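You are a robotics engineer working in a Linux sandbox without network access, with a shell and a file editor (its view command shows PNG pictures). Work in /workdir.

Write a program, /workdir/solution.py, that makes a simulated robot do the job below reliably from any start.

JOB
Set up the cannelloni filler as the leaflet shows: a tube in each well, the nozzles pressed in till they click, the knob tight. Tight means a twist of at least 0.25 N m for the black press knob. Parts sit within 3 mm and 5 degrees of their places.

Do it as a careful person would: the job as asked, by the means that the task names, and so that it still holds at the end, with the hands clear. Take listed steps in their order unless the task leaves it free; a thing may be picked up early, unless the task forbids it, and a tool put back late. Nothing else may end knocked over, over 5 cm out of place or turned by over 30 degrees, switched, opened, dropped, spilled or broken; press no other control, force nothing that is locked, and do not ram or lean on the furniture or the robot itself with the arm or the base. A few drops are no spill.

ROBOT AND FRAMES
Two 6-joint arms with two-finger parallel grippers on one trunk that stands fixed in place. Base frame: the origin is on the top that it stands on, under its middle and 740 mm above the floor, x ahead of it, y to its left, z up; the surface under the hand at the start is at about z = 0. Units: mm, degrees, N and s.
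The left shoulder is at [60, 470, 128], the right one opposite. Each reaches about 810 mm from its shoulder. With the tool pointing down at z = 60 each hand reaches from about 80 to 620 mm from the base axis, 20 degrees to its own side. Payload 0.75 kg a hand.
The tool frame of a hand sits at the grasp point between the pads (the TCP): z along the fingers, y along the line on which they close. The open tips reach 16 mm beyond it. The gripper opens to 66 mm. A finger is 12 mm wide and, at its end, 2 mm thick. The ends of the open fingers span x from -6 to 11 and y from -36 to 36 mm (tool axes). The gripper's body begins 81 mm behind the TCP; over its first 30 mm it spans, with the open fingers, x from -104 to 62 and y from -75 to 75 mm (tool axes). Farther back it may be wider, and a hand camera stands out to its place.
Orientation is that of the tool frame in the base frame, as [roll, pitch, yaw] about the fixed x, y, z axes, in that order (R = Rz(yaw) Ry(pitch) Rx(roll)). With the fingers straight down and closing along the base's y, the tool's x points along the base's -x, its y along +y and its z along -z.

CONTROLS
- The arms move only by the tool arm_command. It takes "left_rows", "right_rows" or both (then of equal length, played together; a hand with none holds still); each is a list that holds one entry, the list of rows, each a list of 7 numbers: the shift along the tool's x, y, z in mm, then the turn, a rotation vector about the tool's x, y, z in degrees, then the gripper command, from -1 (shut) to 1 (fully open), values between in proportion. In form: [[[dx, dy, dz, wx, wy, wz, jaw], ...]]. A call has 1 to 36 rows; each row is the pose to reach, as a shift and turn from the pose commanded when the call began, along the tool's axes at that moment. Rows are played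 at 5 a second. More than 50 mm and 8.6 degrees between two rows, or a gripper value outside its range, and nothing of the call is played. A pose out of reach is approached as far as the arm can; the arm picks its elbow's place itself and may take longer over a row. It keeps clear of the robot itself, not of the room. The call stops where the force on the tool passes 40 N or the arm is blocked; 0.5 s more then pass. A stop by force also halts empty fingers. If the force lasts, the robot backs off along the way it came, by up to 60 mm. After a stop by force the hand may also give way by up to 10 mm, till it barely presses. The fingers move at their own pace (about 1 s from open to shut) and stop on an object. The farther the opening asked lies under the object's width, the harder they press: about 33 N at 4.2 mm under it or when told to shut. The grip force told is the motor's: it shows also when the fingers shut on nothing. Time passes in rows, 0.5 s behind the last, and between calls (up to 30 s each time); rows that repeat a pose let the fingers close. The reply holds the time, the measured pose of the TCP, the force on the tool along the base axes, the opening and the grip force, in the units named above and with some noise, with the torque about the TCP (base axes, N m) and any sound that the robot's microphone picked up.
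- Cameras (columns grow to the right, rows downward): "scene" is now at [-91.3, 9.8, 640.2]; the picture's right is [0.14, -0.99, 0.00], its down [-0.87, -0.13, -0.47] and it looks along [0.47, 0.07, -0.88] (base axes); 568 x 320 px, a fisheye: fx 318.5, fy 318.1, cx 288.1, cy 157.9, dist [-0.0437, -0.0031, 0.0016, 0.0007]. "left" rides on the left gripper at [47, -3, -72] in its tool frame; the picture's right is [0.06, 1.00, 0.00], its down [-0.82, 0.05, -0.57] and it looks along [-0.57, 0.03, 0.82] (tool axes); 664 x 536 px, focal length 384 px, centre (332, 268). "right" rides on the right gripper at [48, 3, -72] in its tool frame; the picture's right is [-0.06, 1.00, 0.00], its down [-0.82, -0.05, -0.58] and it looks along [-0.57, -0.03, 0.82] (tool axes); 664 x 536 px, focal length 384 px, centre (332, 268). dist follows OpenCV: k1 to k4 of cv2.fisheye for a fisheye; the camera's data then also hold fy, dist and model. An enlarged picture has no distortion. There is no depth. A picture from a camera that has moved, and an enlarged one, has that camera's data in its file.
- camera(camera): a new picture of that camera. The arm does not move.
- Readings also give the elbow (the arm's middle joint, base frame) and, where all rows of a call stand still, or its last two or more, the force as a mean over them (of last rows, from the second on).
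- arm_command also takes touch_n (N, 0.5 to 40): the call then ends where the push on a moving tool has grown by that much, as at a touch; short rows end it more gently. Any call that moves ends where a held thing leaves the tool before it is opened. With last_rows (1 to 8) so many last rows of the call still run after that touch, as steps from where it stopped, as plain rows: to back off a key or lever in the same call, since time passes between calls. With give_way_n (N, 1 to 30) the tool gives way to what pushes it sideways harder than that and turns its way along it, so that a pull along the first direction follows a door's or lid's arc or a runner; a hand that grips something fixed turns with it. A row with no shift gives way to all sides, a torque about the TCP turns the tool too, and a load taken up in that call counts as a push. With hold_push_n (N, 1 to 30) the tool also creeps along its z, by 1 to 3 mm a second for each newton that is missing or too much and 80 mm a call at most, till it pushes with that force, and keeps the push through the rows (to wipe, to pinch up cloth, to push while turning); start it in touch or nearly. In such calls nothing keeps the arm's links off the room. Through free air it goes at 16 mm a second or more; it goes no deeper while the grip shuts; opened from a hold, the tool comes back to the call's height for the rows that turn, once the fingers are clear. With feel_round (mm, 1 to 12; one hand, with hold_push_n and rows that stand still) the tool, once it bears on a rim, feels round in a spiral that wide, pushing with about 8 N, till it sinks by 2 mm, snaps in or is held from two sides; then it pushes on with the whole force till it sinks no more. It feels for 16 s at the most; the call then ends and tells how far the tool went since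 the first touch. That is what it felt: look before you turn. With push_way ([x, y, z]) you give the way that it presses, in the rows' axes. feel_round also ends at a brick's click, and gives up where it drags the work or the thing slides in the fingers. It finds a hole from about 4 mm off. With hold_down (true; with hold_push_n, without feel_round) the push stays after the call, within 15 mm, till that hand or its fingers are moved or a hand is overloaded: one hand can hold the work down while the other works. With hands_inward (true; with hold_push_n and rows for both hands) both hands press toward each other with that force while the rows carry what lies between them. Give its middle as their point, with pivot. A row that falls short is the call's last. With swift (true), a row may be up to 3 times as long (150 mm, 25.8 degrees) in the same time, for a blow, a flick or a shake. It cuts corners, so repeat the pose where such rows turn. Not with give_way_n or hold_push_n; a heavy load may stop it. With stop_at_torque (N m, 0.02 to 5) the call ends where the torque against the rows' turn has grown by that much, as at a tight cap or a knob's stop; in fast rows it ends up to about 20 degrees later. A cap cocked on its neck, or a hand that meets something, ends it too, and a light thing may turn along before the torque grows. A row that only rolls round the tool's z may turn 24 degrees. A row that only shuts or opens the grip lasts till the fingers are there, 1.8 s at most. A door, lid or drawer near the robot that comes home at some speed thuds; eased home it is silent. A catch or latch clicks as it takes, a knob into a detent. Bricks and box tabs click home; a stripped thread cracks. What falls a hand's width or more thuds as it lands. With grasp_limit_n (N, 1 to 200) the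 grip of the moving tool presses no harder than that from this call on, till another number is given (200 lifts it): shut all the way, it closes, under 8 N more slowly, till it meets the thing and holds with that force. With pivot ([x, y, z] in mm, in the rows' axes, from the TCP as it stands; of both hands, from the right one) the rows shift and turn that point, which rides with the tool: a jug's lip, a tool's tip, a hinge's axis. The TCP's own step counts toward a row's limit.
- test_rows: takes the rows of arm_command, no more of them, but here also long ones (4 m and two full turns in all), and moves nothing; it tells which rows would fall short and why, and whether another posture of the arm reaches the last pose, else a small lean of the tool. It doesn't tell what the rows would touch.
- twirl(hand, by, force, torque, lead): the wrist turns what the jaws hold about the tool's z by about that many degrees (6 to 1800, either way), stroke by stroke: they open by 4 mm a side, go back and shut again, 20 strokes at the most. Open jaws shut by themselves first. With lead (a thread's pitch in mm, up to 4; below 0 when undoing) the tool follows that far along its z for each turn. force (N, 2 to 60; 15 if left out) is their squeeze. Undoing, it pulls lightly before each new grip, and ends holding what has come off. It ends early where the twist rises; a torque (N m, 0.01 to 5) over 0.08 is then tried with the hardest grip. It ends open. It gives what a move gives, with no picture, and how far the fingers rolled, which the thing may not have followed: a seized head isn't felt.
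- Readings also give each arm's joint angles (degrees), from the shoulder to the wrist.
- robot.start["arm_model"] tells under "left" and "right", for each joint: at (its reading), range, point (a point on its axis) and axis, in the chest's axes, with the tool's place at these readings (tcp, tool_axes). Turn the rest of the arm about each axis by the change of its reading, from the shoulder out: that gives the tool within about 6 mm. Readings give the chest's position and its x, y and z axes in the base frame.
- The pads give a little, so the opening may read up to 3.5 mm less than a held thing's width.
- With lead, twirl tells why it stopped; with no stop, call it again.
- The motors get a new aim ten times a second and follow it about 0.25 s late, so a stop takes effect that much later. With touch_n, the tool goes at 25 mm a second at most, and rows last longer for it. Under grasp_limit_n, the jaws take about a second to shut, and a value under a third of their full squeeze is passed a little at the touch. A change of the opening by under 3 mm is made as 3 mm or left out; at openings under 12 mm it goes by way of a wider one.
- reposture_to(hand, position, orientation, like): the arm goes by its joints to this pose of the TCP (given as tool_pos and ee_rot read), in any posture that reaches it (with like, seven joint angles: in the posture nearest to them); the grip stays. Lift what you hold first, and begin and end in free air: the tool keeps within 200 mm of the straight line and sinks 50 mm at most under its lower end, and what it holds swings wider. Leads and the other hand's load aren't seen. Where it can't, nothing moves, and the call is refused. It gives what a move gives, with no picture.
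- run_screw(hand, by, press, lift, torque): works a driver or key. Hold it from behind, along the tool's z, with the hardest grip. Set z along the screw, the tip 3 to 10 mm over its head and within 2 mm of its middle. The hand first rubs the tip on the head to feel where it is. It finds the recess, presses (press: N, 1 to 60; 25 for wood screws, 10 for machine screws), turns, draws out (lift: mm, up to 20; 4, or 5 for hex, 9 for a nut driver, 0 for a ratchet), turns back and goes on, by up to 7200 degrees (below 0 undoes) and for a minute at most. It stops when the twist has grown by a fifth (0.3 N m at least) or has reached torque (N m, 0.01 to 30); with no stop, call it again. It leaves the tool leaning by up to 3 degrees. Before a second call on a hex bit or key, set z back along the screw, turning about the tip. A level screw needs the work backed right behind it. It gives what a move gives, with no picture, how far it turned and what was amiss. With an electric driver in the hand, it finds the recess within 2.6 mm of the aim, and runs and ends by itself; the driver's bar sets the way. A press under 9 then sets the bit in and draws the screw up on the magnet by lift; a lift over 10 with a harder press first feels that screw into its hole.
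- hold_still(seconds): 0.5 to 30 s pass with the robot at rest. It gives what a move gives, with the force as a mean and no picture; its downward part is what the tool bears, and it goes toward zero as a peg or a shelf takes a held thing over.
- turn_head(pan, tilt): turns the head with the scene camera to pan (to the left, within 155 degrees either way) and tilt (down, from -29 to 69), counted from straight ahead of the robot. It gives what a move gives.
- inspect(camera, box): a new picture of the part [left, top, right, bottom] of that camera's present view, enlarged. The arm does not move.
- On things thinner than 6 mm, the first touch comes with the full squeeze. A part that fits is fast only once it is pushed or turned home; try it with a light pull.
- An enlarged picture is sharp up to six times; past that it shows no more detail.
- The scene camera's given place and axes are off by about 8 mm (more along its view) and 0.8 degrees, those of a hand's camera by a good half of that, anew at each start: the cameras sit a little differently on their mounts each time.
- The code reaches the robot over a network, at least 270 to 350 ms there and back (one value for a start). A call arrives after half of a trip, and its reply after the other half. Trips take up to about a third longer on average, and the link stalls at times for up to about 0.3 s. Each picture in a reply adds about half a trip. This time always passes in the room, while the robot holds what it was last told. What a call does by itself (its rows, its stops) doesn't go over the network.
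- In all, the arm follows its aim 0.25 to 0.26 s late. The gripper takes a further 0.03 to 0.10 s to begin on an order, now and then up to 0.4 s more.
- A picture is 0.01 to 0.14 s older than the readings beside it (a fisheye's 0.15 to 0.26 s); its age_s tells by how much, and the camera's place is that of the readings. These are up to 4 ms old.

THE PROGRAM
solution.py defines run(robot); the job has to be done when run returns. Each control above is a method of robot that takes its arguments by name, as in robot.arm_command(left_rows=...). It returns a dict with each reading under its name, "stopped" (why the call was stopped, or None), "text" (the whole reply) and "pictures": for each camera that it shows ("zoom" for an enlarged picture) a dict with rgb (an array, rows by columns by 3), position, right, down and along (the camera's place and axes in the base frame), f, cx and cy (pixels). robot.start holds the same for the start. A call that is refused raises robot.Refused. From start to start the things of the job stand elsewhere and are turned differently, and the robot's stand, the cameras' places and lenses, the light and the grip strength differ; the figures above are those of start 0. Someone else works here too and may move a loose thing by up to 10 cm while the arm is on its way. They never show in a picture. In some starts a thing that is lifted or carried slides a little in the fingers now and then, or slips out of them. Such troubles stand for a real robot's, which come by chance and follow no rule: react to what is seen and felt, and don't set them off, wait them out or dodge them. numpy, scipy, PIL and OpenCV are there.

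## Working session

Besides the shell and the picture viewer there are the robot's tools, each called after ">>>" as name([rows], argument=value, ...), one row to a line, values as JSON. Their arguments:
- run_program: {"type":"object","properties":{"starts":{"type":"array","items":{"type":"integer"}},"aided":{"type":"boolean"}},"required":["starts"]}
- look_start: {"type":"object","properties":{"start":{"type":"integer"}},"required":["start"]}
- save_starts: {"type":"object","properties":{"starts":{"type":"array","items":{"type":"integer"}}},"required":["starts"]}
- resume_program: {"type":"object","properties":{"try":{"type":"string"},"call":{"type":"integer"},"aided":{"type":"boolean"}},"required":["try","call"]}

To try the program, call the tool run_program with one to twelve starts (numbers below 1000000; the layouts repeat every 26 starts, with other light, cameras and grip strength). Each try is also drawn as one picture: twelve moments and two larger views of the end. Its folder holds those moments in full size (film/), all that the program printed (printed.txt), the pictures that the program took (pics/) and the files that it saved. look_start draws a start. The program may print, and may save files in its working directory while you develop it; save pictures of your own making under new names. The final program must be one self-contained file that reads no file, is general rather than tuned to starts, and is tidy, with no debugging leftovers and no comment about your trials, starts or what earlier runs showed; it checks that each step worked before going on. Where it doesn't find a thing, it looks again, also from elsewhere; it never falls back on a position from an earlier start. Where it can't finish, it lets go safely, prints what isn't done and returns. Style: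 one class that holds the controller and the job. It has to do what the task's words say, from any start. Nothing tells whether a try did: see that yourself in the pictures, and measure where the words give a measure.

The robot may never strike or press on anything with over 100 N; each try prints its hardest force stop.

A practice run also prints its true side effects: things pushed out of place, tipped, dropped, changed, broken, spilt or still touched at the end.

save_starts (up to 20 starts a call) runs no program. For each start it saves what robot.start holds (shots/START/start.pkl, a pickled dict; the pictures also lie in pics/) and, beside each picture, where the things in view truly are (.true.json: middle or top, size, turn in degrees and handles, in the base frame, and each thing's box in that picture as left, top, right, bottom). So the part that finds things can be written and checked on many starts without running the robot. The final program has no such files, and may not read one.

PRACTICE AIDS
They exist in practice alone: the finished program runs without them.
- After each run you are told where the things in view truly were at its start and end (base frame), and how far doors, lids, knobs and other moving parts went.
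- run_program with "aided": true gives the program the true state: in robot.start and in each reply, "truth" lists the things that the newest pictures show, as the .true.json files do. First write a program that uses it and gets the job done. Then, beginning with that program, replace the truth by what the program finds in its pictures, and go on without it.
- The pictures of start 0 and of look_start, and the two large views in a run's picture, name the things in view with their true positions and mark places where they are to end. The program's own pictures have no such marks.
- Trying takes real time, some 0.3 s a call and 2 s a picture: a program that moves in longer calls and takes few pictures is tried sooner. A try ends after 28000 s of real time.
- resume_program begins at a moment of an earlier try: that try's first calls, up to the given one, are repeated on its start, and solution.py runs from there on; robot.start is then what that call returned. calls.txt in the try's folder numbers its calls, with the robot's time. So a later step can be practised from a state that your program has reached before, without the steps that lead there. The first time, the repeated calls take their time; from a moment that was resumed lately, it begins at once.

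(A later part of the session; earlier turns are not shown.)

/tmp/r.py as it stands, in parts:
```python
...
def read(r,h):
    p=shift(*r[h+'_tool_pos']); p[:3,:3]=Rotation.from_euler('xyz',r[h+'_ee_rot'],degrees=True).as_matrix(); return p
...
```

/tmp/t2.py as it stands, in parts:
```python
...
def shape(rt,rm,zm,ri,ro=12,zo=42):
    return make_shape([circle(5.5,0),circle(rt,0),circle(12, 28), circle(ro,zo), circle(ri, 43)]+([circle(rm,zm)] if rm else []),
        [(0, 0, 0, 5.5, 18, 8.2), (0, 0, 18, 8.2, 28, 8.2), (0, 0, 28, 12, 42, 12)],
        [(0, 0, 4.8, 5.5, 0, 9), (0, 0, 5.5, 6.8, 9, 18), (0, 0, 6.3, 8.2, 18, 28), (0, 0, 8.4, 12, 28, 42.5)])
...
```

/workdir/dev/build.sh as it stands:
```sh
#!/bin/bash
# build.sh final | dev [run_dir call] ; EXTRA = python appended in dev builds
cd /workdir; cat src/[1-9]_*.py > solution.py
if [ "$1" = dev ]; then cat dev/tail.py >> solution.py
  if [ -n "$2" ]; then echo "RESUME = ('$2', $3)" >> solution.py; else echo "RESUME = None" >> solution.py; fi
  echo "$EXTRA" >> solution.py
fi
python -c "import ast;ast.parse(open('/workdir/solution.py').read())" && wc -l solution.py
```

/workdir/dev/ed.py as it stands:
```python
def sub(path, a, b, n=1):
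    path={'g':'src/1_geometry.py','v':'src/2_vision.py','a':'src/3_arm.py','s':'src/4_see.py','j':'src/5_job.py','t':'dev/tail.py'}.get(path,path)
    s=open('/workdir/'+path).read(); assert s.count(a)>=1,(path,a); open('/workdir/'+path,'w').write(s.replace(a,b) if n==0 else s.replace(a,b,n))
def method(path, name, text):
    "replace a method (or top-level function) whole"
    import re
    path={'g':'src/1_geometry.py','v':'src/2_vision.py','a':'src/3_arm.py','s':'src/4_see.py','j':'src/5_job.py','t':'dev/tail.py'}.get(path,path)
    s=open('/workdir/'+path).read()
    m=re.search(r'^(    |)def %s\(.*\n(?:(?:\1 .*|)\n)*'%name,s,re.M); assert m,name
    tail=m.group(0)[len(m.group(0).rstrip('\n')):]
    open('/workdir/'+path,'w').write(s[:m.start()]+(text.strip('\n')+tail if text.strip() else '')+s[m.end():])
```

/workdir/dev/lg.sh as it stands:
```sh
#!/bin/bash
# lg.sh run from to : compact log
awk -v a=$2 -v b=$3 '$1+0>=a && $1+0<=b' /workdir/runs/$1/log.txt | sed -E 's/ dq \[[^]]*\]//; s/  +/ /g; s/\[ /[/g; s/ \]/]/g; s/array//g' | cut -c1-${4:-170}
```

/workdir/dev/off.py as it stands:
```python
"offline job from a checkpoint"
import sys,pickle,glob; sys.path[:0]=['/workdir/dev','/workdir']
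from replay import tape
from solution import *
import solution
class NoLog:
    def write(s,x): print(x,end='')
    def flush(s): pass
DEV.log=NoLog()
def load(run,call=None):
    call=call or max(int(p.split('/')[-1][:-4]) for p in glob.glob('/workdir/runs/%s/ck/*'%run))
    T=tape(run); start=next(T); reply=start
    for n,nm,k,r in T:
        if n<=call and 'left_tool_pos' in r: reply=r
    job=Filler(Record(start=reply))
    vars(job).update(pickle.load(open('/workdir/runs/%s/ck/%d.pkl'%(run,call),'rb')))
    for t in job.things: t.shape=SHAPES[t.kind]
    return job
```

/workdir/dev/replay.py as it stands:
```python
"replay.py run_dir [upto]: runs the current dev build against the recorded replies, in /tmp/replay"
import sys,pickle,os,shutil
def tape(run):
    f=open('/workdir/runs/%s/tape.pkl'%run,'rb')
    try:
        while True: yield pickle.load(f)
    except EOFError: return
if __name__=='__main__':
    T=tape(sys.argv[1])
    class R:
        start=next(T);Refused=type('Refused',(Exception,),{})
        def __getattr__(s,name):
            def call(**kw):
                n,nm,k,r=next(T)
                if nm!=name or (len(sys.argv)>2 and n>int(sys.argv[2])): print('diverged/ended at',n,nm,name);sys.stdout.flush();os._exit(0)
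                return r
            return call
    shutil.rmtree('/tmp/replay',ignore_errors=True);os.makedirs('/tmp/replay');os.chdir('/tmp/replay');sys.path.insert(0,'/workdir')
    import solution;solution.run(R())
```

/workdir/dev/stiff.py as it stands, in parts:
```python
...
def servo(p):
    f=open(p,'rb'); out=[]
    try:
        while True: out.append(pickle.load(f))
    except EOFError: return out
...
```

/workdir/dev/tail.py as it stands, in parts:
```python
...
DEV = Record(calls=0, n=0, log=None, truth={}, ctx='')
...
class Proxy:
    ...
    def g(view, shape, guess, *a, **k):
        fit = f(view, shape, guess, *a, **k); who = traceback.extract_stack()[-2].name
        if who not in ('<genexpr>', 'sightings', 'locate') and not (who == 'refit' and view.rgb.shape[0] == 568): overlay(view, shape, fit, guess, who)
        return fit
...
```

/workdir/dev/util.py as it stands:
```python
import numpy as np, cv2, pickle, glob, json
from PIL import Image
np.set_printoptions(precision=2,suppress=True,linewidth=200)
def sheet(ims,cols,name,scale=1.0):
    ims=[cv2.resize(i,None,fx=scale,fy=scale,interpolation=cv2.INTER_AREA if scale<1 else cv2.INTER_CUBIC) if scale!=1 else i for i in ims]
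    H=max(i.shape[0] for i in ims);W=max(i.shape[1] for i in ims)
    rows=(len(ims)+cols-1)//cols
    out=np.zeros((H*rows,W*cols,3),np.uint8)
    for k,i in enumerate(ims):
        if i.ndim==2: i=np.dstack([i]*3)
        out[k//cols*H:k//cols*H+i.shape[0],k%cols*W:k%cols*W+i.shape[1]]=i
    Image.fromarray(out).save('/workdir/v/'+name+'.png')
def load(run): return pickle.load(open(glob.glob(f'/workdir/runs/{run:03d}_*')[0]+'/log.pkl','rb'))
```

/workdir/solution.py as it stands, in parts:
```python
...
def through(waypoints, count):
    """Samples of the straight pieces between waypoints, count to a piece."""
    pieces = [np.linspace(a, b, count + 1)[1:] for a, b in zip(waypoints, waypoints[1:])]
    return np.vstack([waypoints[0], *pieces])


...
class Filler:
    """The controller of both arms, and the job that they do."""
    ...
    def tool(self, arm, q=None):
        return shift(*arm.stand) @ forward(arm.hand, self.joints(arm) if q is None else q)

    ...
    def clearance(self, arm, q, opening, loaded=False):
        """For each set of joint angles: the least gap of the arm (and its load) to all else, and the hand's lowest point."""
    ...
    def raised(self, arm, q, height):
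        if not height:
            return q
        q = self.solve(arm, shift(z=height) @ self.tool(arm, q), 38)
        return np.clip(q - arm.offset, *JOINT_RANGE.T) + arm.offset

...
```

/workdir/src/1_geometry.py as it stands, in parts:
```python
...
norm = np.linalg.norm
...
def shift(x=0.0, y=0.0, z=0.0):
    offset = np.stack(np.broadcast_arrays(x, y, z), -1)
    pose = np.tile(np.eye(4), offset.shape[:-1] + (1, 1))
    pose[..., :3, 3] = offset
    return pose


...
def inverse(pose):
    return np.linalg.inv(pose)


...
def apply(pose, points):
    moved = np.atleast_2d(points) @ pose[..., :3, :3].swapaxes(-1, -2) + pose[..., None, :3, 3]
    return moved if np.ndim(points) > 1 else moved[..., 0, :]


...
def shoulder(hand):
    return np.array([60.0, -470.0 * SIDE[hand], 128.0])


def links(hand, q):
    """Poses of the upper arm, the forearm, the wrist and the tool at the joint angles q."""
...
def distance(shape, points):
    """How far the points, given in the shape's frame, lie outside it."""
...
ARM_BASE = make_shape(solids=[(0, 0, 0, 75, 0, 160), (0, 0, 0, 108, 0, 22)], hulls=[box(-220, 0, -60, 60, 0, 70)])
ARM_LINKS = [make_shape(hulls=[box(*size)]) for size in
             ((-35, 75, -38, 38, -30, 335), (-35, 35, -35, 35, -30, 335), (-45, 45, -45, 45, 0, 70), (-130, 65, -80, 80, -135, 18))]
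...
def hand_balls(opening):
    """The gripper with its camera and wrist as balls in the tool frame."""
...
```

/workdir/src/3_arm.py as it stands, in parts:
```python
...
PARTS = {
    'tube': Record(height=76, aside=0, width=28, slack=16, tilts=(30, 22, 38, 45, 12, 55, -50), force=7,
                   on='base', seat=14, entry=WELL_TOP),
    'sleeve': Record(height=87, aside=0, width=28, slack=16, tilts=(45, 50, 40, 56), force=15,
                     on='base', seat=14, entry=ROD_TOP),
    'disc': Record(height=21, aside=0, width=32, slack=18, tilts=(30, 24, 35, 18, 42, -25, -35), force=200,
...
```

```bash
cd /workdir && bash dev/lg.sh 022_start0 441 500 170; echo;  bash dev/lg.sh 022_start5 403 445 170
```

```text
441 pick/set_jaws r 3 pad [428.4 -214.8 29.] err [0.4 -0.3 -1.1] F [0.7 0.8 2.4] w 29.3 32.9
442 lift/glide r 6 pad [426.7 -218.8 51.1] err [-1.3 -4.3 -4.] F [0.5 0.3 -6.5] w 29.3 33.2
443 fit measure_grip piston share 0.93 n 94 [-0.1 -0.1 0.5 0. -0.2 0.]
444 travel/cross r 19 pad [316.5 10.1 240.] err [-2.3 1.4 -3.4] F [5.2 13.2 3.] w 29.3 33.1
445 fit measure_grip piston share 0.96 n 97 [-0. 0. 0.1 0. -0. 0.]
445 fit measure_anchor base share 0.00 n 0 [0. 0. 0. 0. 0. 0.]
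446 put/glide r 3 pad [321. 7.9 238.1] err [2.2 -0.8 3.6] F [4.4 9.2 2.7] w 29.3 33.4
447 settle/nudge r 4 pad [319. 9.1 233.2] err [0.1 0.2 -1.3] F [0.1 1.6 3.] w 29.3 33.1
448 lower/nudge r 5 pad [318.8 9.7 222.7] err [-0.4 0.2 1.3] F [-0.1 0.5 1.] w 29.3 33.7
449 lower/glide r 8 pad [320.3 7.3 199.9] err [1.5 -1.4 4.7] F [5.2 10.6 4.3] w 29.3 32.5
450 lower/glide r 7 pad [321.3 9.3 192.5] err [2.5 0.6 23.5] F [-3.1 -2.5 21.7] w 29.3 33.1
451 lower/wiggle r 20 pad [319.5 8. 170.1] err [0.7 -0.7 1.2] F [-3.7 -8.2 -2.4] w 29.3 32.6
452 fit measure_grip piston share 0.99 n 76 [0.1 -0. -0.5 -0.4 -0.5 -0.2]
453 let_go/set_jaws r 3 pad [319.6 8.1 170.4] err [0.8 -0.6 1.5] F [-2.8 -7.8 -2.] w 39.1 0.1
454 let_go/glide r 7 pad [301.7 -2.2 207.9] err [-0.6 -1.2 -1.8] F [0.6 0. -4.7] w 39.1 0.0
455 fit check piston share 0.99 n 114 [-0.6 -1. 0.1 0.1 -0.1 0.]
455 ADVANCE knob cpu 62 wall 1027
455 PLAN knob 0.1s ('right', ([417.9, -356.1, -2.]), 'tilt 18', 'cost 8.0', 'slot', ([0., 0., 47.]))
457 travel/cross r 48 pad [421.2 -368. 52.6] err [1.1 1.5 -0.3] F [1.8 -0.6 3.2] w 56.2 0.1
458 fit refit knob share 0.99 n 87 [0.4 0.8 -1.7 -0. -0. 0.7]
459 pick/glide r 4 pad [419.1 -364.6 34.5] err [-0.4 -1.6 1.5] F [2.2 -0.1 2.6] w 56.2 0.0
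460 pick/glide r 6 pad [419.1 -355. 7.8] err [0.8 0.2 -0.5] F [1.7 0. 2.5] w 56.2 0.2
461 pick/set_jaws r 3 pad [417.6 -354.7 6.7] err [-1.6 0.3 -1.1] F [-3.1 -0.7 3.2] w 37.9 33.6
462 lift/glide r 6 pad [416.5 -355.2 31.2] err [-2.6 -0.3 -1.6] F [0.8 0.2 -4.7] w 37.9 32.5
463 fit measure_grip knob share 0.78 n 71 [0.1 -0.1 -0. 0.1 0.3 -0.6]
465 travel/cross r 48 pad [317.6 10.5 222.2] err [-2. 1.4 -1.2] F [5.5 12.9 4.8] w 37.9 33.2
466 fit measure_grip knob share 0.75 n 68 [-0.1 0.1 0.3 0.2 0.1 -0.3]
466 fit measure_grip knob share 0.75 n 69 [0.2 0.1 -0. 0.4 1.9 -0.3]
466 fit measure_anchor piston share 1.00 n 64 [-0.7 -1.1 0.1 -0. 0. -0.]
467 put/glide r 4 pad [320.6 6.5 215.4] err [0.3 -1.5 0.9] F [-6.5 -11.3 -5.5] w 37.9 32.8
468 settle/nudge r 3 pad [320.7 7.3 214.7] err [0.5 -0.7 -0.6] F [-6.3 -10.7 -5.6] w 37.9 32.7
469 settle/nudge r 3 pad [320.3 8.5 214.7] err [0.1 0.5 -0.1] F [-4.6 -10.4 -5.6] w 37.9 32.6
470 lower/nudge r 6 pad [320. 8.6 203.8] err [-0.3 0.2 2.3] F [1.8 1.7 2.3] w 37.9 33.1
471 lower/nudge r 4 pad [320.1 8.3 197.3] err [-0.2 -0.1 1.3] F [1.1 4. 6.6] w 37.9 32.9
472 fit measure_grip knob share 0.84 n 78 [-0.4 -0. 0.6 0.3 0.2 -0.2]
473 let_go/set_jaws r 3 pad [319.6 6.9 193.1] err [-0.7 -1.6 -2.8] F [-0.1 -1.1 0.6] w 48.7 0.1
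474 let_go/glide r 7 pad [311.3 2.8 239.6] err [1.1 -1.2 0.] F [-5.8 -11. -7.3] w 48.7 0.1
475 fit check knob share 0.84 n 83 [-0.1 0.4 -0.5 1. -0.3 0.3]
475 ADVANCE tightening cpu 63 wall 1071
476 park/cross r 33 pad [374.7 -423.7 287.] err [0.4 0.4 0.9] F [6.7 1.9 3.9] w 48.7 0.1
477 travel/cross l 16 pad [317.7 34.8 213.9] err [-1.5 -1.6 -0.1] F [-5.7 7.7 -5.5] w 56.4 0.1
478 fit measure_knob knob share 0.85 n 87 [-0.7 0.5 -1.3 0.2 -0.1 0.1]
478 fit measure_knob knob share 0.84 n 86 [-0.7 0.5 -1.3 0.2 -0.1 -14.9]
478 fit measure_knob knob share 0.85 n 87 [-0.7 0.5 -1.3 0.1 -0.1 14.9]
479 tighten/glide l 9 pad [320. 7.7 199.2] err [1.1 0.5 1.5] F [-5.8 9.8 -5.] w 56.4 0.0
480 tighten/relax l 2 pad [320.5 7.2 198.5] err [0.5 -0.5 -0.7] F [-2.8 4.1 -4.1] w 56.4 0.0
481 stroke/set_jaws l 3 pad [318.7 6.1 198.7] err [-1.4 -1.6 -0.5] F [4.5 -8.6 5.7] w 41.0 9.7
482 stroke/nudge l 3 pad [318.8 6.1 198.6] err [-1.3 -1.6 0.4] F [4.7 -9.5 11.8] w 41.0 10.0
483 roll/roll l 22 pad [317.4 11.4 194.] err [-1.4 -1. -4.2] F [4.7 -8.8 10.1] w 38.4 9.5
483 >> roll 150 q3 29.8 q6 0.3 tilt 0.8 T 0.09
484 roll/roll l 22 pad [321.8 7.1 193.4] err [-0.4 -1.9 -4.8] F [0.9 -3.2 4.] w 38.4 9.8
484 >> roll 150 q3 29.8 q6 -149.7 tilt 0.4 T 0.11
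485 stroke/relax l 2 pad [321.8 7.1 193.5] err [-0. 0. 0.1] F [1.2 -6.4 0.5] w 38.4 9.8
486 stroke/set_jaws l 3 pad [321.9 7.1 193.5] err [0.1 0. 0.1] F [1.7 -4.8 1.7] w 56.4 0.0
487 roll/roll l 8 pad [318.8 9.8 195.] err [0.4 -0.7 1.6] F [4.7 -5.9 3.9] w 56.4 0.0
487 >> roll -150 q3 28.9 q6 -0.1 tilt 0.2 T -0.02
488 roll/roll l 8 pad [320.1 4.9 195.2] err [0.5 -1. 1.8] F [3.7 -6. 3.6] w 56.4 0.1
488 >> roll -150 q3 29.0 q6 149.4 tilt 0.1 T -0.01
489 fit measure_knob knob share 0.85 n 94 [-0. 0. 0.1 0.2 0.1 -13.3]
489 fit measure_knob knob share 0.85 n 94 [-0. 0. 0. 0.2 0.1 16.6]
489 fit measure_knob knob share 0.86 n 95 [-0. 0. 0.1 0.2 0.1 1.7]
490 tighten/glide l 3 pad [320.1 5.5 194.8] err [1.2 -1.8 -3.] F [5.1 -7. 0.7] w 56.4 0.0
491 settle/nudge l 3 pad [318.8 8.2 199.6] err [-0.2 0.8 1.8] F [7.7 -13.7 5.3] w 56.4 0.0
492 tighten/relax l 2 pad [318.9 7.9 200.2] err [0.1 -0.2 0.6] F [-3.3 4.6 -4.5] w 56.4 0.0
493 stroke/set_jaws l 3 pad [318.5 7.3 197.2] err [-0.3 -0.9 -2.4] F [-4.8 7.4 -2.6] w 41.0 9.8
494 stroke/nudge l 3 pad [318.6 7.2 197.1] err [-0.2 -1. -1.5] F [5.7 -9.7 11.3] w 41.0 9.2
495 roll/roll l 22 pad [317.9 10.1 196.4] err [0.3 -2.7 -2.2] F [-4. 4.8 -0.9] w 41.0 10.5
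495 >> roll 150 q3 29.8 q6 0.3 tilt 0.1 T 0.04
496 roll/roll l 22 pad [320.4 7.6 195.7] err [-0.5 -1.8 -2.9] F [4. -8.8 11.] w 41.0 10.1
496 >> roll 150 q3 29.7 q6 -149.5 tilt 0.4 T 0.07
497 stroke/relax l 2 pad [320.4 7.6 195.7] err [0. 0. 0.] F [4.1 -7.9 6.5] w 41.0 10.2
498 stroke/set_jaws l 3 pad [320.5 7.6 195.9] err [0.1 0. 0.2] F [-2.7 5.7 -4.] w 55.9 0.0
499 roll/roll l 8 pad [317.9 10.8 195.6] err [0.9 -0.2 -0.1] F [3.7 -7.6 3.] w 55.9 0.0
499 >> roll -150 q3 29.6 q6 -0.2 tilt 0.3 T -0.01
500 roll/roll l 8 pad [318.9 6.2 197.7] err [0.7 -0.1 2.] F [3.6 -6. 4.5] w 55.9 0.0
500 >> roll -150 q3 29.0 q6 149.6 tilt 0.2 T -0.03

403 lift/glide r 6 pad [468.2 -520.9 62.9] err [-2.6 0.3 -3.4] F [1.7 -0.1 -4.9] w 2.2 33.4
404 fit measure_grip barrel share 0.57 n 24 [-0.7 0.2 -0.2 0. -0.5 -0.2]
404 fit measure_grip barrel share 1.00 n 46 [-2.4 0.3 -1.3 -1.1 0.5 -1.4]
406 travel/cross r 40 pad [339.4 -156.1 248.9] err [-0.3 1.9 -0.5] F [6.1 7.3 2.7] w 2.2 32.9
407 fit measure_grip barrel share 0.93 n 42 [-0.1 0. 0. -0.3 0.1 -0.1]
407 fit measure_anchor disc share 0.96 n 152 [-0.1 -0.6 -0.6 0.1 -0. 0.]
408 put/glide r 10 pad [339.9 -160.1 170.8] err [0.9 -2.1 0.9] F [0.1 0.9 1.8] w 2.2 32.8
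409 settle/nudge r 3 pad [340.6 -158.2 169.1] err [1. -0.3 -1.6] F [-4.2 -5.3 -3.4] w 2.2 32.5
410 settle/nudge r 3 pad [339.5 -158.4 168.7] err [0.1 -0.5 -0.3] F [4.6 5.7 -0.2] w 2.2 32.9
411 lower/nudge r 5 pad [340.3 -155.9 161.8] err [0.2 1.1 3.8] F [-1.3 -2.8 1.6] w 2.2 32.5
412 lower/wiggle r 19 pad [339.3 -156.7 158.8] err [-0.8 0.3 0.7] F [-4.2 -5.1 -1.6] w 2.2 33.1
413 lower/nudge r 3 pad [339.3 -156.7 158.8] err [-0.8 0.3 1.2] F [-3.8 -4.1 -1.9] w 2.2 33.2
414 fit measure_grip barrel share 0.97 n 29 [0.1 0.1 0.1 0. -0.1 0.]
415 let_go/set_jaws r 3 pad [339. -156.5 158.8] err [-1.1 0.4 1.2] F [0.4 1.5 0.4] w 13.2 0.0
416 let_go/glide r 7 pad [332.6 -158.5 202.8] err [-1. -0.5 0.6] F [1. 0.9 -4.] w 13.2 0.0
417 travel/cross r 6 pad [291.2 -102.2 241.3] err [1.1 -1. -0.5] F [4.3 7.7 2.8] w 65.9 0.0
418 fit measure_anchor disc share 0.98 n 167 [-0.3 -0.7 -0.9 0.1 0.1 -0.]
418 fit check barrel share 0.97 n 142 [-0.1 -0.5 1. 1.1 -0.7 -0.]
418 ADVANCE piston cpu 58 wall 853
418 PLAN piston 0.2s ('right', ([409.6, -296.8, 0.4]), 'tilt 25', 'cost 7.2', 'slot', ([0., 0., 140.]))
420 travel/cross r 44 pad [419.6 -314. 73.4] err [0.8 -0.8 1.2] F [0.6 0.4 2.4] w 47.9 0.1
421 fit refit piston share 1.00 n 116 [1.3 0.5 0.3 -0. 0.3 0.]
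421 fit refit knob share 0.92 n 80 [2. -0.1 -1.1 -0.1 -0.1 0.1]
422 pick/glide r 4 pad [416.7 -304.9 54.8] err [0.4 0.8 -0.5] F [-0.5 -0.7 2.1] w 47.9 0.0
423 pick/glide r 6 pad [411.3 -295.9 32.7] err [0.5 0.3 1.] F [1.2 0. 2.8] w 47.9 0.1
424 pick/set_jaws r 3 pad [410.6 -295.1 31.6] err [-0.7 0.9 -1.1] F [2.3 0.4 2.2] w 29.3 32.7
425 lift/glide r 6 pad [408.3 -296. 53.6] err [-3. -0. -4.1] F [0.4 -0.7 -6.4] w 29.3 32.6
426 fit measure_grip piston share 0.97 n 103 [-0.1 0. 0.4 0. 0.1 0.]
427 travel/cross r 15 pad [321.3 -88.6 244.] err [-3.3 1.2 -0.3] F [7.2 7.5 1.6] w 29.3 32.5
428 fit measure_grip piston share 0.99 n 105 [-0. 0. 0. 0. 0. 0.]
428 fit measure_anchor base share 0.00 n 0 [0. 0. 0. 0. 0. 0.]
429 put/glide r 3 pad [327.2 -90.2 234.1] err [2.6 -0.4 -1.3] F [-0.1 0.7 0.6] w 29.3 33.0
430 settle/nudge r 3 pad [325. -90.7 232.1] err [0.4 -1. -2.] F [7.1 6.8 1.5] w 29.3 32.7
431 settle/nudge r 3 pad [324.3 -89.1 236.8] err [0. 0.9 1.4] F [-0.1 0.5 -5.] w 29.3 33.2
432 lower/nudge r 6 pad [325.3 -88.6 223.4] err [0.1 0.6 1.1] F [-2.5 -1.8 -1.6] w 29.3 33.1
433 lower/glide r 7 pad [326. -90.3 197.] err [1.4 -0.5 0.9] F [6.5 7.3 1.] w 29.3 32.9
434 lower/glide r 7 pad [325.8 -90.3 171.] err [1.2 -0.5 1.1] F [1.3 0.3 2.6] w 29.3 33.0
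435 fit measure_grip piston share 0.99 n 86 [-0. 0. 0. 0. -0. 0.]
436 let_go/set_jaws r 3 pad [325. -90.1 170.3] err [0.4 -0.3 0.5] F [-0.5 0.1 1.9] w 39.4 0.1
437 let_go/glide r 7 pad [326.5 -109.5 210.9] err [-1.3 -1. 0.2] F [0.3 2.4 -3.2] w 39.4 0.1
438 fit check piston share 1.00 n 92 [0.2 -0. -0.2 -0.1 0.1 0.]
438 ADVANCE knob cpu 59 wall 899
438 PLAN knob 0.1s ('right', ([466.9, -442.4, -1.1]), 'tilt 18', 'cost 6.4', 'slot', ([0., 0., 47.]))
439 travel/cross r 14 pad [475.6 -450.6 57.2] err [-1.4 1.3 3.5] F [0.2 -0.5 2.5] w 56.3 0.1
440 fit refit knob share 0.92 n 85 [-0.4 1.2 0.7 -0.1 -0. -0.1]
441 pick/glide r 4 pad [474.9 -448.1 34.] err [2.6 -1.5 -2.3] F [0.8 -1.2 2.4] w 56.3 0.0
442 pick/glide r 6 pad [465.9 -441.5 11.7] err [-0.6 -0.4 0.1] F [0.7 0.5 3.] w 56.3 0.0
443 pick/set_jaws r 3 pad [465.9 -441.1 11.2] err [0. 0.4 -0.5] F [3.3 -0.6 3.9] w 40.7 33.1
444 lift/glide r 6 pad [464.3 -441.5 35.3] err [-1.6 0. -1.4] F [1.5 -0.6 -4.8] w 40.7 32.6
445 fit measure_grip knob share 0.73 n 74 [0.2 0.1 -0.3 -0.3 0.7 0.3]
445 fit measure_grip knob share 0.79 n 80 [0.3 0.1 -0.4 -0.9 1.1 0.1]
```

```bash
cd /workdir && python - <<'E'
import sys,glob; sys.path.insert(0,'dev')
from util import *
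fs=[glob.glob('runs/%s/ov/%s*'%p)[0] for p in (('022_start0','404'),('022_start0','410'),('022_start0','432'),('022_start5','407'),('022_start5','414'),('022_start5','418'))]
sheet([np.array(Image.open(f)) for f in fs],3,'ov',.8)
E
```

```text
(no output)
```

View /workdir/v/ov.png

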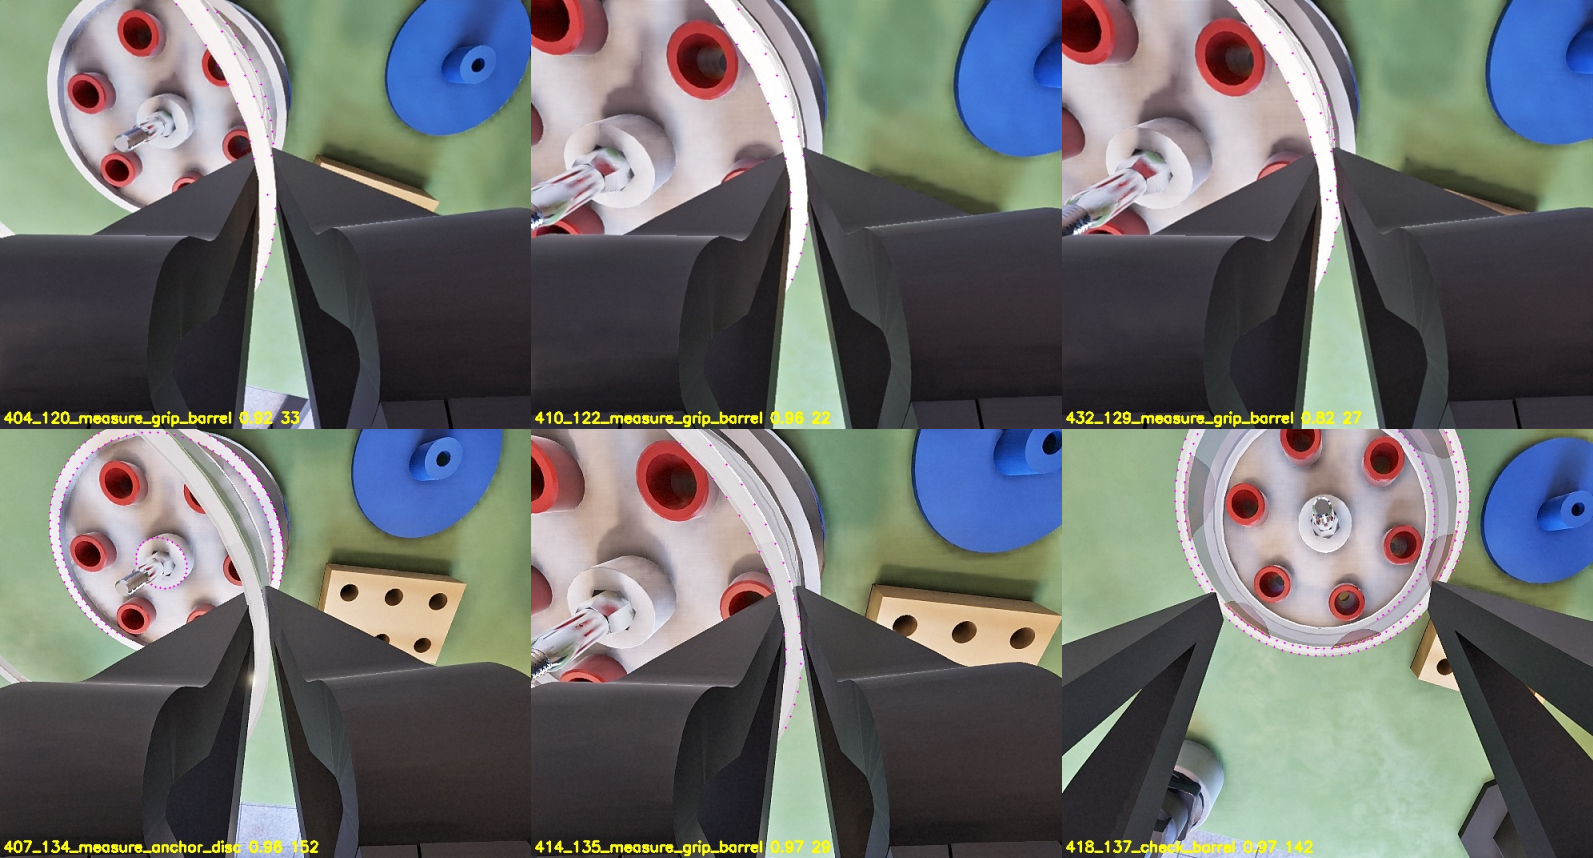

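```bash
cd /workdir && cat > /tmp/t4.py <<'E'
import sys,pickle,os,shutil
sys.path[:0]=['/workdir/dev','/workdir']
from replay import tape
run='022_start0'; T=tape(run)
class R:
    start=next(T);Refused=type('Refused',(Exception,),{})
    def __getattr__(s,name):
        def call(**kw):
            n,nm,k,r=next(T); assert nm==name; return r
        return call
d='/tmp/replay'; shutil.rmtree(d,ignore_errors=True);os.makedirs(d);os.chdir(d)
import solution as S
from solution import *
print=S._print
rt=S.Filler.route
def route(self,arm,end,opening):
    try: return rt(self,arm,end,opening)
    except RuntimeError:
        print('start',arm.goal,'end',end,self.clearance(arm,np.array([arm.goal,end]),opening,True))
        for a,b in ((0,0),(35,35),(80,35),(80,80),(140,80),(140,140),(220,220)):
            w=np.array([arm.goal,self.raised(arm,arm.goal,a),self.raised(arm,end,b),end]); p=through(w,16)
            print(a,b,w[2],self.tool(arm,w[2])[:3,3],self.clearance(arm,p,opening,True)[0].round().astype(int))
        print(self.tool(arm,end)[:3,3]); sys.stdout.flush(); os._exit(0)
S.Filler.route=route
S.run(R())
E
python /tmp/t4.py
```

```text
start [ 32.4  -4.8 124.9 -22.   81.9 -40.3] end [ 73.7  51.5  31.9 -30.1  97.7 -89.7] (array([23.5, 14.2]), array([ 93. , 113.4]))
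0 0 [ 73.7  51.5  31.9 -30.1  97.7 -89.7] [313.  -43.4 129.7] [ 24  24  24  24  24  24  24  24  24  24  24  24  24  24  24  24  24  30  24  27  22  22  30  22   9  -6 -11 -13  -3  -3  -7  -5  14  14  14  14  14  14  14  14  14  14  14  14  14  14  14  14  14]
35 35 [ 73.7  45.3  38.  -30.1  97.8 -89.8] [308.3 -27.4 158.5] [24 26 28 30 30 30 30 30 30 30 30 30 30 30 30 30 30 30 30 30 30 30 30 30 25 12  7 17 16 -1  2 -5  9  9 10 11 11 12 13 13 14 14 15 15 16 16 16 16 14]
80 35 [ 73.7  45.3  38.  -30.1  97.8 -89.8] [308.3 -27.4 158.5] [24 28 30 30 30 30 30 30 30 30 30 30 30 30 30 30 30 30 30 30 30 30 30 30 30 30 22 28 19 -1  1 -4  9  9 10 11 11 12 13 13 14 14 15 15 16 16 16 16 14]
80 80 [ 73.7  41.4  38.  -30.4 101.1 -91.7] [304.1 -12.9 195.5] [24 28 30 30 30 30 30 30 30 30 30 30 30 30 30 30 30 30 30 30 30 30 30 30 30 30 30 30 30 19 10 -1  1  2  3  5  6  8  9 10 11 12 13 14 15 15 16 16 14]
140 80 [ 73.7  41.4  38.  -30.4 101.1 -91.7] [304.1 -12.9 195.5] [24 30 30 30 30 30 30 30 30 30 30 30 30 30 30 30 30 30 30 30 30 30 30 30 30 30 30 30 30 30 14 -1  1  2  3  5  6  8  9 10 11 12 13 14 15 15 16 16 14]
140 140 [ 73.7  36.6  38.  -31.  105.3 -94.3] [297.9   8.3 239.9] [24 30 30 30 30 30 30 30 30 30 30 30 30 30 30 30 30 30 30 30 30 30 30 30 30 30 30 30 30 30 30  7 -2 -4 -4 -7 -4 -1  1  3  5  8 10 12 13 15 15 16 14]
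220 220 [ 73.7  30.8  38.  -31.9 110.2 -97.4] [289.1  38.5 290.6] [24 30 30 30 30 30 30 30 30 30 30 30 30 30 30 30 30 30 30 30 30 30 30 30 30 30 30 30 30 30 30 30 23 15  9  3 -1 -3 -1 -8 -2  0  4  7 10 13 15 16 14]
[313.  -43.4 129.7]
```

```bash
cd /workdir && python - <<'E'
import sys; sys.path.insert(0,'dev')
from ed import *
method('a','route','''
    def detours(self, arm, start, end):
        """Lists of joint waypoints between two postures: the plain ones first, then ever more roundabout ones."""
        dice = np.random.default_rng(0)

        def stray(q, spread):
            return self.raised(arm, q + spread * dice.normal(size=6) * [12, 8, 12, 15, 15, 25], spread * dice.uniform(40, 200))
        lifts = sorted(((a, b) for a in (0, 35, 80, 140, 220) for b in (0, 35, 80, 140, 220)), key=sum)
        plain = [[self.raised(arm, start, a), self.raised(arm, end, b)] for a, b in lifts]
        yield from plain
        for a, b in plain * 3:
            yield [a, stray((a + b) / 2, 1), b]
            yield [a, stray((a + b) / 2, 1), stray(end, 0.4)]
            yield [stray(start, 0.4), stray((a + b) / 2, 1), b]

    def route(self, arm, end, opening):
        """Joint waypoints to the end that keep well clear of all things and above the loose ones."""
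        start = arm.goal
        loose = [apply(thing.pose, thing.shape.skin)[:, Z].max() for thing in self.things
                 if thing.kind in PARTS and not thing.placed and thing is not arm.held]
        floor = max(loose + [45]) + 20
        end_gaps, end_heights = self.clearance(arm, np.array([start, end]), opening, bool(arm.held))
        best = (-np.inf, None)
        for vias in self.detours(arm, start, end):
            waypoints = np.array([start, *vias, end])
            path = through(waypoints, 16)
            gaps, heights = self.clearance(arm, path, opening, bool(arm.held))
            along = np.r_[0, np.cumsum(4 * norm(np.diff(path, axis=0), axis=1))]
            from_ends = np.array([along, along[-1] - along])
            wanted = np.minimum((end_gaps[:, None] - 2 + 0.12 * from_ends).min(0), 22)
            above = np.minimum((end_heights[:, None] - 4 + 0.4 * from_ends).min(0), floor)
            spare = min((gaps - wanted).min(), 0.3 * (heights - above).min())
            if gaps.min() > min(end_gaps.min() - 2.5, 5) and spare > best[0]:
                best = (spare, waypoints[1:])
            if best[0] >= 0:
                break
        if best[1] is None:
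            raise RuntimeError('no free way for the %s arm' % arm.hand)
        return best[1]
''')
E
bash dev/build.sh dev; python - <<'E'
import re
s=open('/tmp/t4.py').read()
s=s.replace("    try: return rt(self,arm,end,opening)\n","""    try:
        import time; t=time.process_time(); w=rt(self,arm,end,opening); g=self.clearance(arm,through(np.vstack([arm.goal,w]),40),opening,bool(arm.held))[0]
        print(S.DEV.calls,len(w),'%.2f'%(time.process_time()-t),'gap ends %.1f %.1f min %.1f'%(g[0],g[-1],g.min()))
        if S.DEV.calls>=108: print(w,g.round().astype(int)); sys.stdout.flush(); os._exit(0)
        return w
""")
open('/tmp/t4.py','w').write(s)
E
python /tmp/t4.py | tail -22
```

```text
1669 solution.py
25 3 0.02 gap ends 30.0 30.0 min 27.5
28 3 0.04 gap ends 30.0 30.0 min 25.6
30 3 0.03 gap ends 30.0 30.0 min 30.0
32 3 0.07 gap ends 30.0 28.2 min 23.5
35 3 0.04 gap ends 28.3 30.0 min 22.8
37 3 0.02 gap ends 30.0 30.0 min 30.0
38 3 0.02 gap ends 30.0 30.0 min 30.0
46 3 0.03 gap ends 23.1 14.2 min 14.2
59 3 0.04 gap ends 24.0 25.9 min 24.0
66 4 0.19 gap ends 23.4 14.2 min 14.2
81 3 0.02 gap ends 24.5 30.0 min 24.5
82 3 0.04 gap ends 30.0 30.0 min 24.7
90 4 0.22 gap ends 23.3 14.2 min 14.2
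100 3 0.02 gap ends 21.4 30.0 min 21.4
101 3 0.01 gap ends 30.0 25.9 min 25.9
108 4 0.33 gap ends 23.5 14.2 min 14.2
[[ 32.4 -10.8 114.7 -21.9  96.9 -46.3]
 [ 65.9  10.3  70.9 -13.5 101.6 -67.4]
 [ 85.   39.7  38.  -36.5  96.7 -90.6]
 [ 73.7  51.5  31.9 -30.1  97.7 -89.7]] [24 25 27 29 30 30 30 30 30 30 30 30 30 30 30 30 30 30 30 30 30 30 30 30 30 30 30 30 30 30 30 30 30 30 30 30 30 30 30 30 30 30 30 30 30 30 30 30 30 30 30 30 30 30 30 30 30 30 30 30 30 30 30 30 30 30
 30 30 30 30 30 30 30 30 30 30 30 30 30 30 30 30 30 30 30 30 30 30 30 30 30 30 30 30 30 30 30 30 30 30 30 30 30 30 30 30 30 30 30 30 30 30 30 30 30 30 30 30 30 30 30 30 30 30 30 30 30 30 30 30 30 30
 30 30 30 30 30 30 30 30 30 30 30 30 30 30 30 30 30 30 30 30 30 30 28 26 24 21 19 16 14]
```

```bash
cd /workdir && cat > /tmp/t5.py <<'E'
import sys; sys.path[:0]=['/workdir/dev']
from off import *
print=solution._print
job=load('022_start7',256); arm=job.arms[1]
S=[];f=open('/workdir/runs/022_start7/servo.pkl','rb')
try:
    while True: S.append(pickle.load(f))
except EOFError: pass
for s in S:
    if s['call'] in (259,260,269,270):
        q=s['read']; up,fore,wr,tool=links('right',q); b=hand_balls(38); p=apply(tool,b[:,:3])
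        print(s['call'],q,tool[:3,3],tool[:3,:3].round(2).tolist())
        for nm,sh,po in (('base',ARM_BASE,shift(*shoulder('right')[:2])),('upper',ARM_LINKS[0],up)):
            d=distance(sh,apply(inverse(po),p))-b[:,3]; i=d.argmin(); print('   ',nm,round(d[i],1),b[i],p[i])
E
python /tmp/t5.py; ls runs/022_start7/ runs/022_start7/film | head -40
```

```text
259 [ 76.5 -21.4 149.5   4.2  64.7  34.7] [  79.5 -332.2   49.8] [[-0.76, -0.64, -0.12], [-0.61, 0.76, -0.2], [0.21, -0.08, -0.97]]
    base 16.7 [  7.5 -21.5  17.    0. ] [  85.6 -356.6   36.5]
    upper 7.5 [ 27. -78. -72.   0.] [ 117.3 -394.2  131.8]
260 [ 76.6 -20.4 151.2   4.5  61.5  34.9] [  78.1 -334.1   39.4] [[-0.76, -0.63, -0.12], [-0.61, 0.77, -0.19], [0.21, -0.07, -0.98]]
    base 7.3 [  7.5 -21.5  17.    0. ] [  84.  -358.4   26. ]
    upper 5.8 [ 27. -78. -72.   0.] [ 115.3 -397.   121. ]
269 [ 76.1 -22.3 149.7   4.   65.3  35.2] [  80.3 -335.2   51.5] [[-0.77, -0.63, -0.11], [-0.61, 0.77, -0.2], [0.21, -0.08, -0.97]]
    base 17.2 [  7.5 -21.5  17.    0. ] [  86.2 -359.7   38.3]
    upper 5.0 [ 27. -78. -72.   0.] [ 117.1 -397.5  133.7]
270 [ 76.5 -21.6 150.5   4.2  63.7  35.3] [  78.7 -335.6   45.9] [[-0.77, -0.63, -0.12], [-0.61, 0.77, -0.2], [0.21, -0.08, -0.97]]
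    base 11.6 [  7.5 -21.5  17.    0. ] [  84.6 -360.    32.7]
    upper 2.3 [ 27. -78. -72.   0.] [ 115.7 -397.9  128. ]
runs/022_start7/:
calls.txt
ck
film
film.png
log.txt
ov
pics
printed.txt
servo.pkl
solution.py
tape.pkl

runs/022_start7/film:
00_0s.png
01_46s.png
02_77s.png
03_103s.png
04_140s.png
05_185s.png
06_218s.png
07_276s.png
08_353s.png
09_448s.png
10_557s.png
11_669s.png
```

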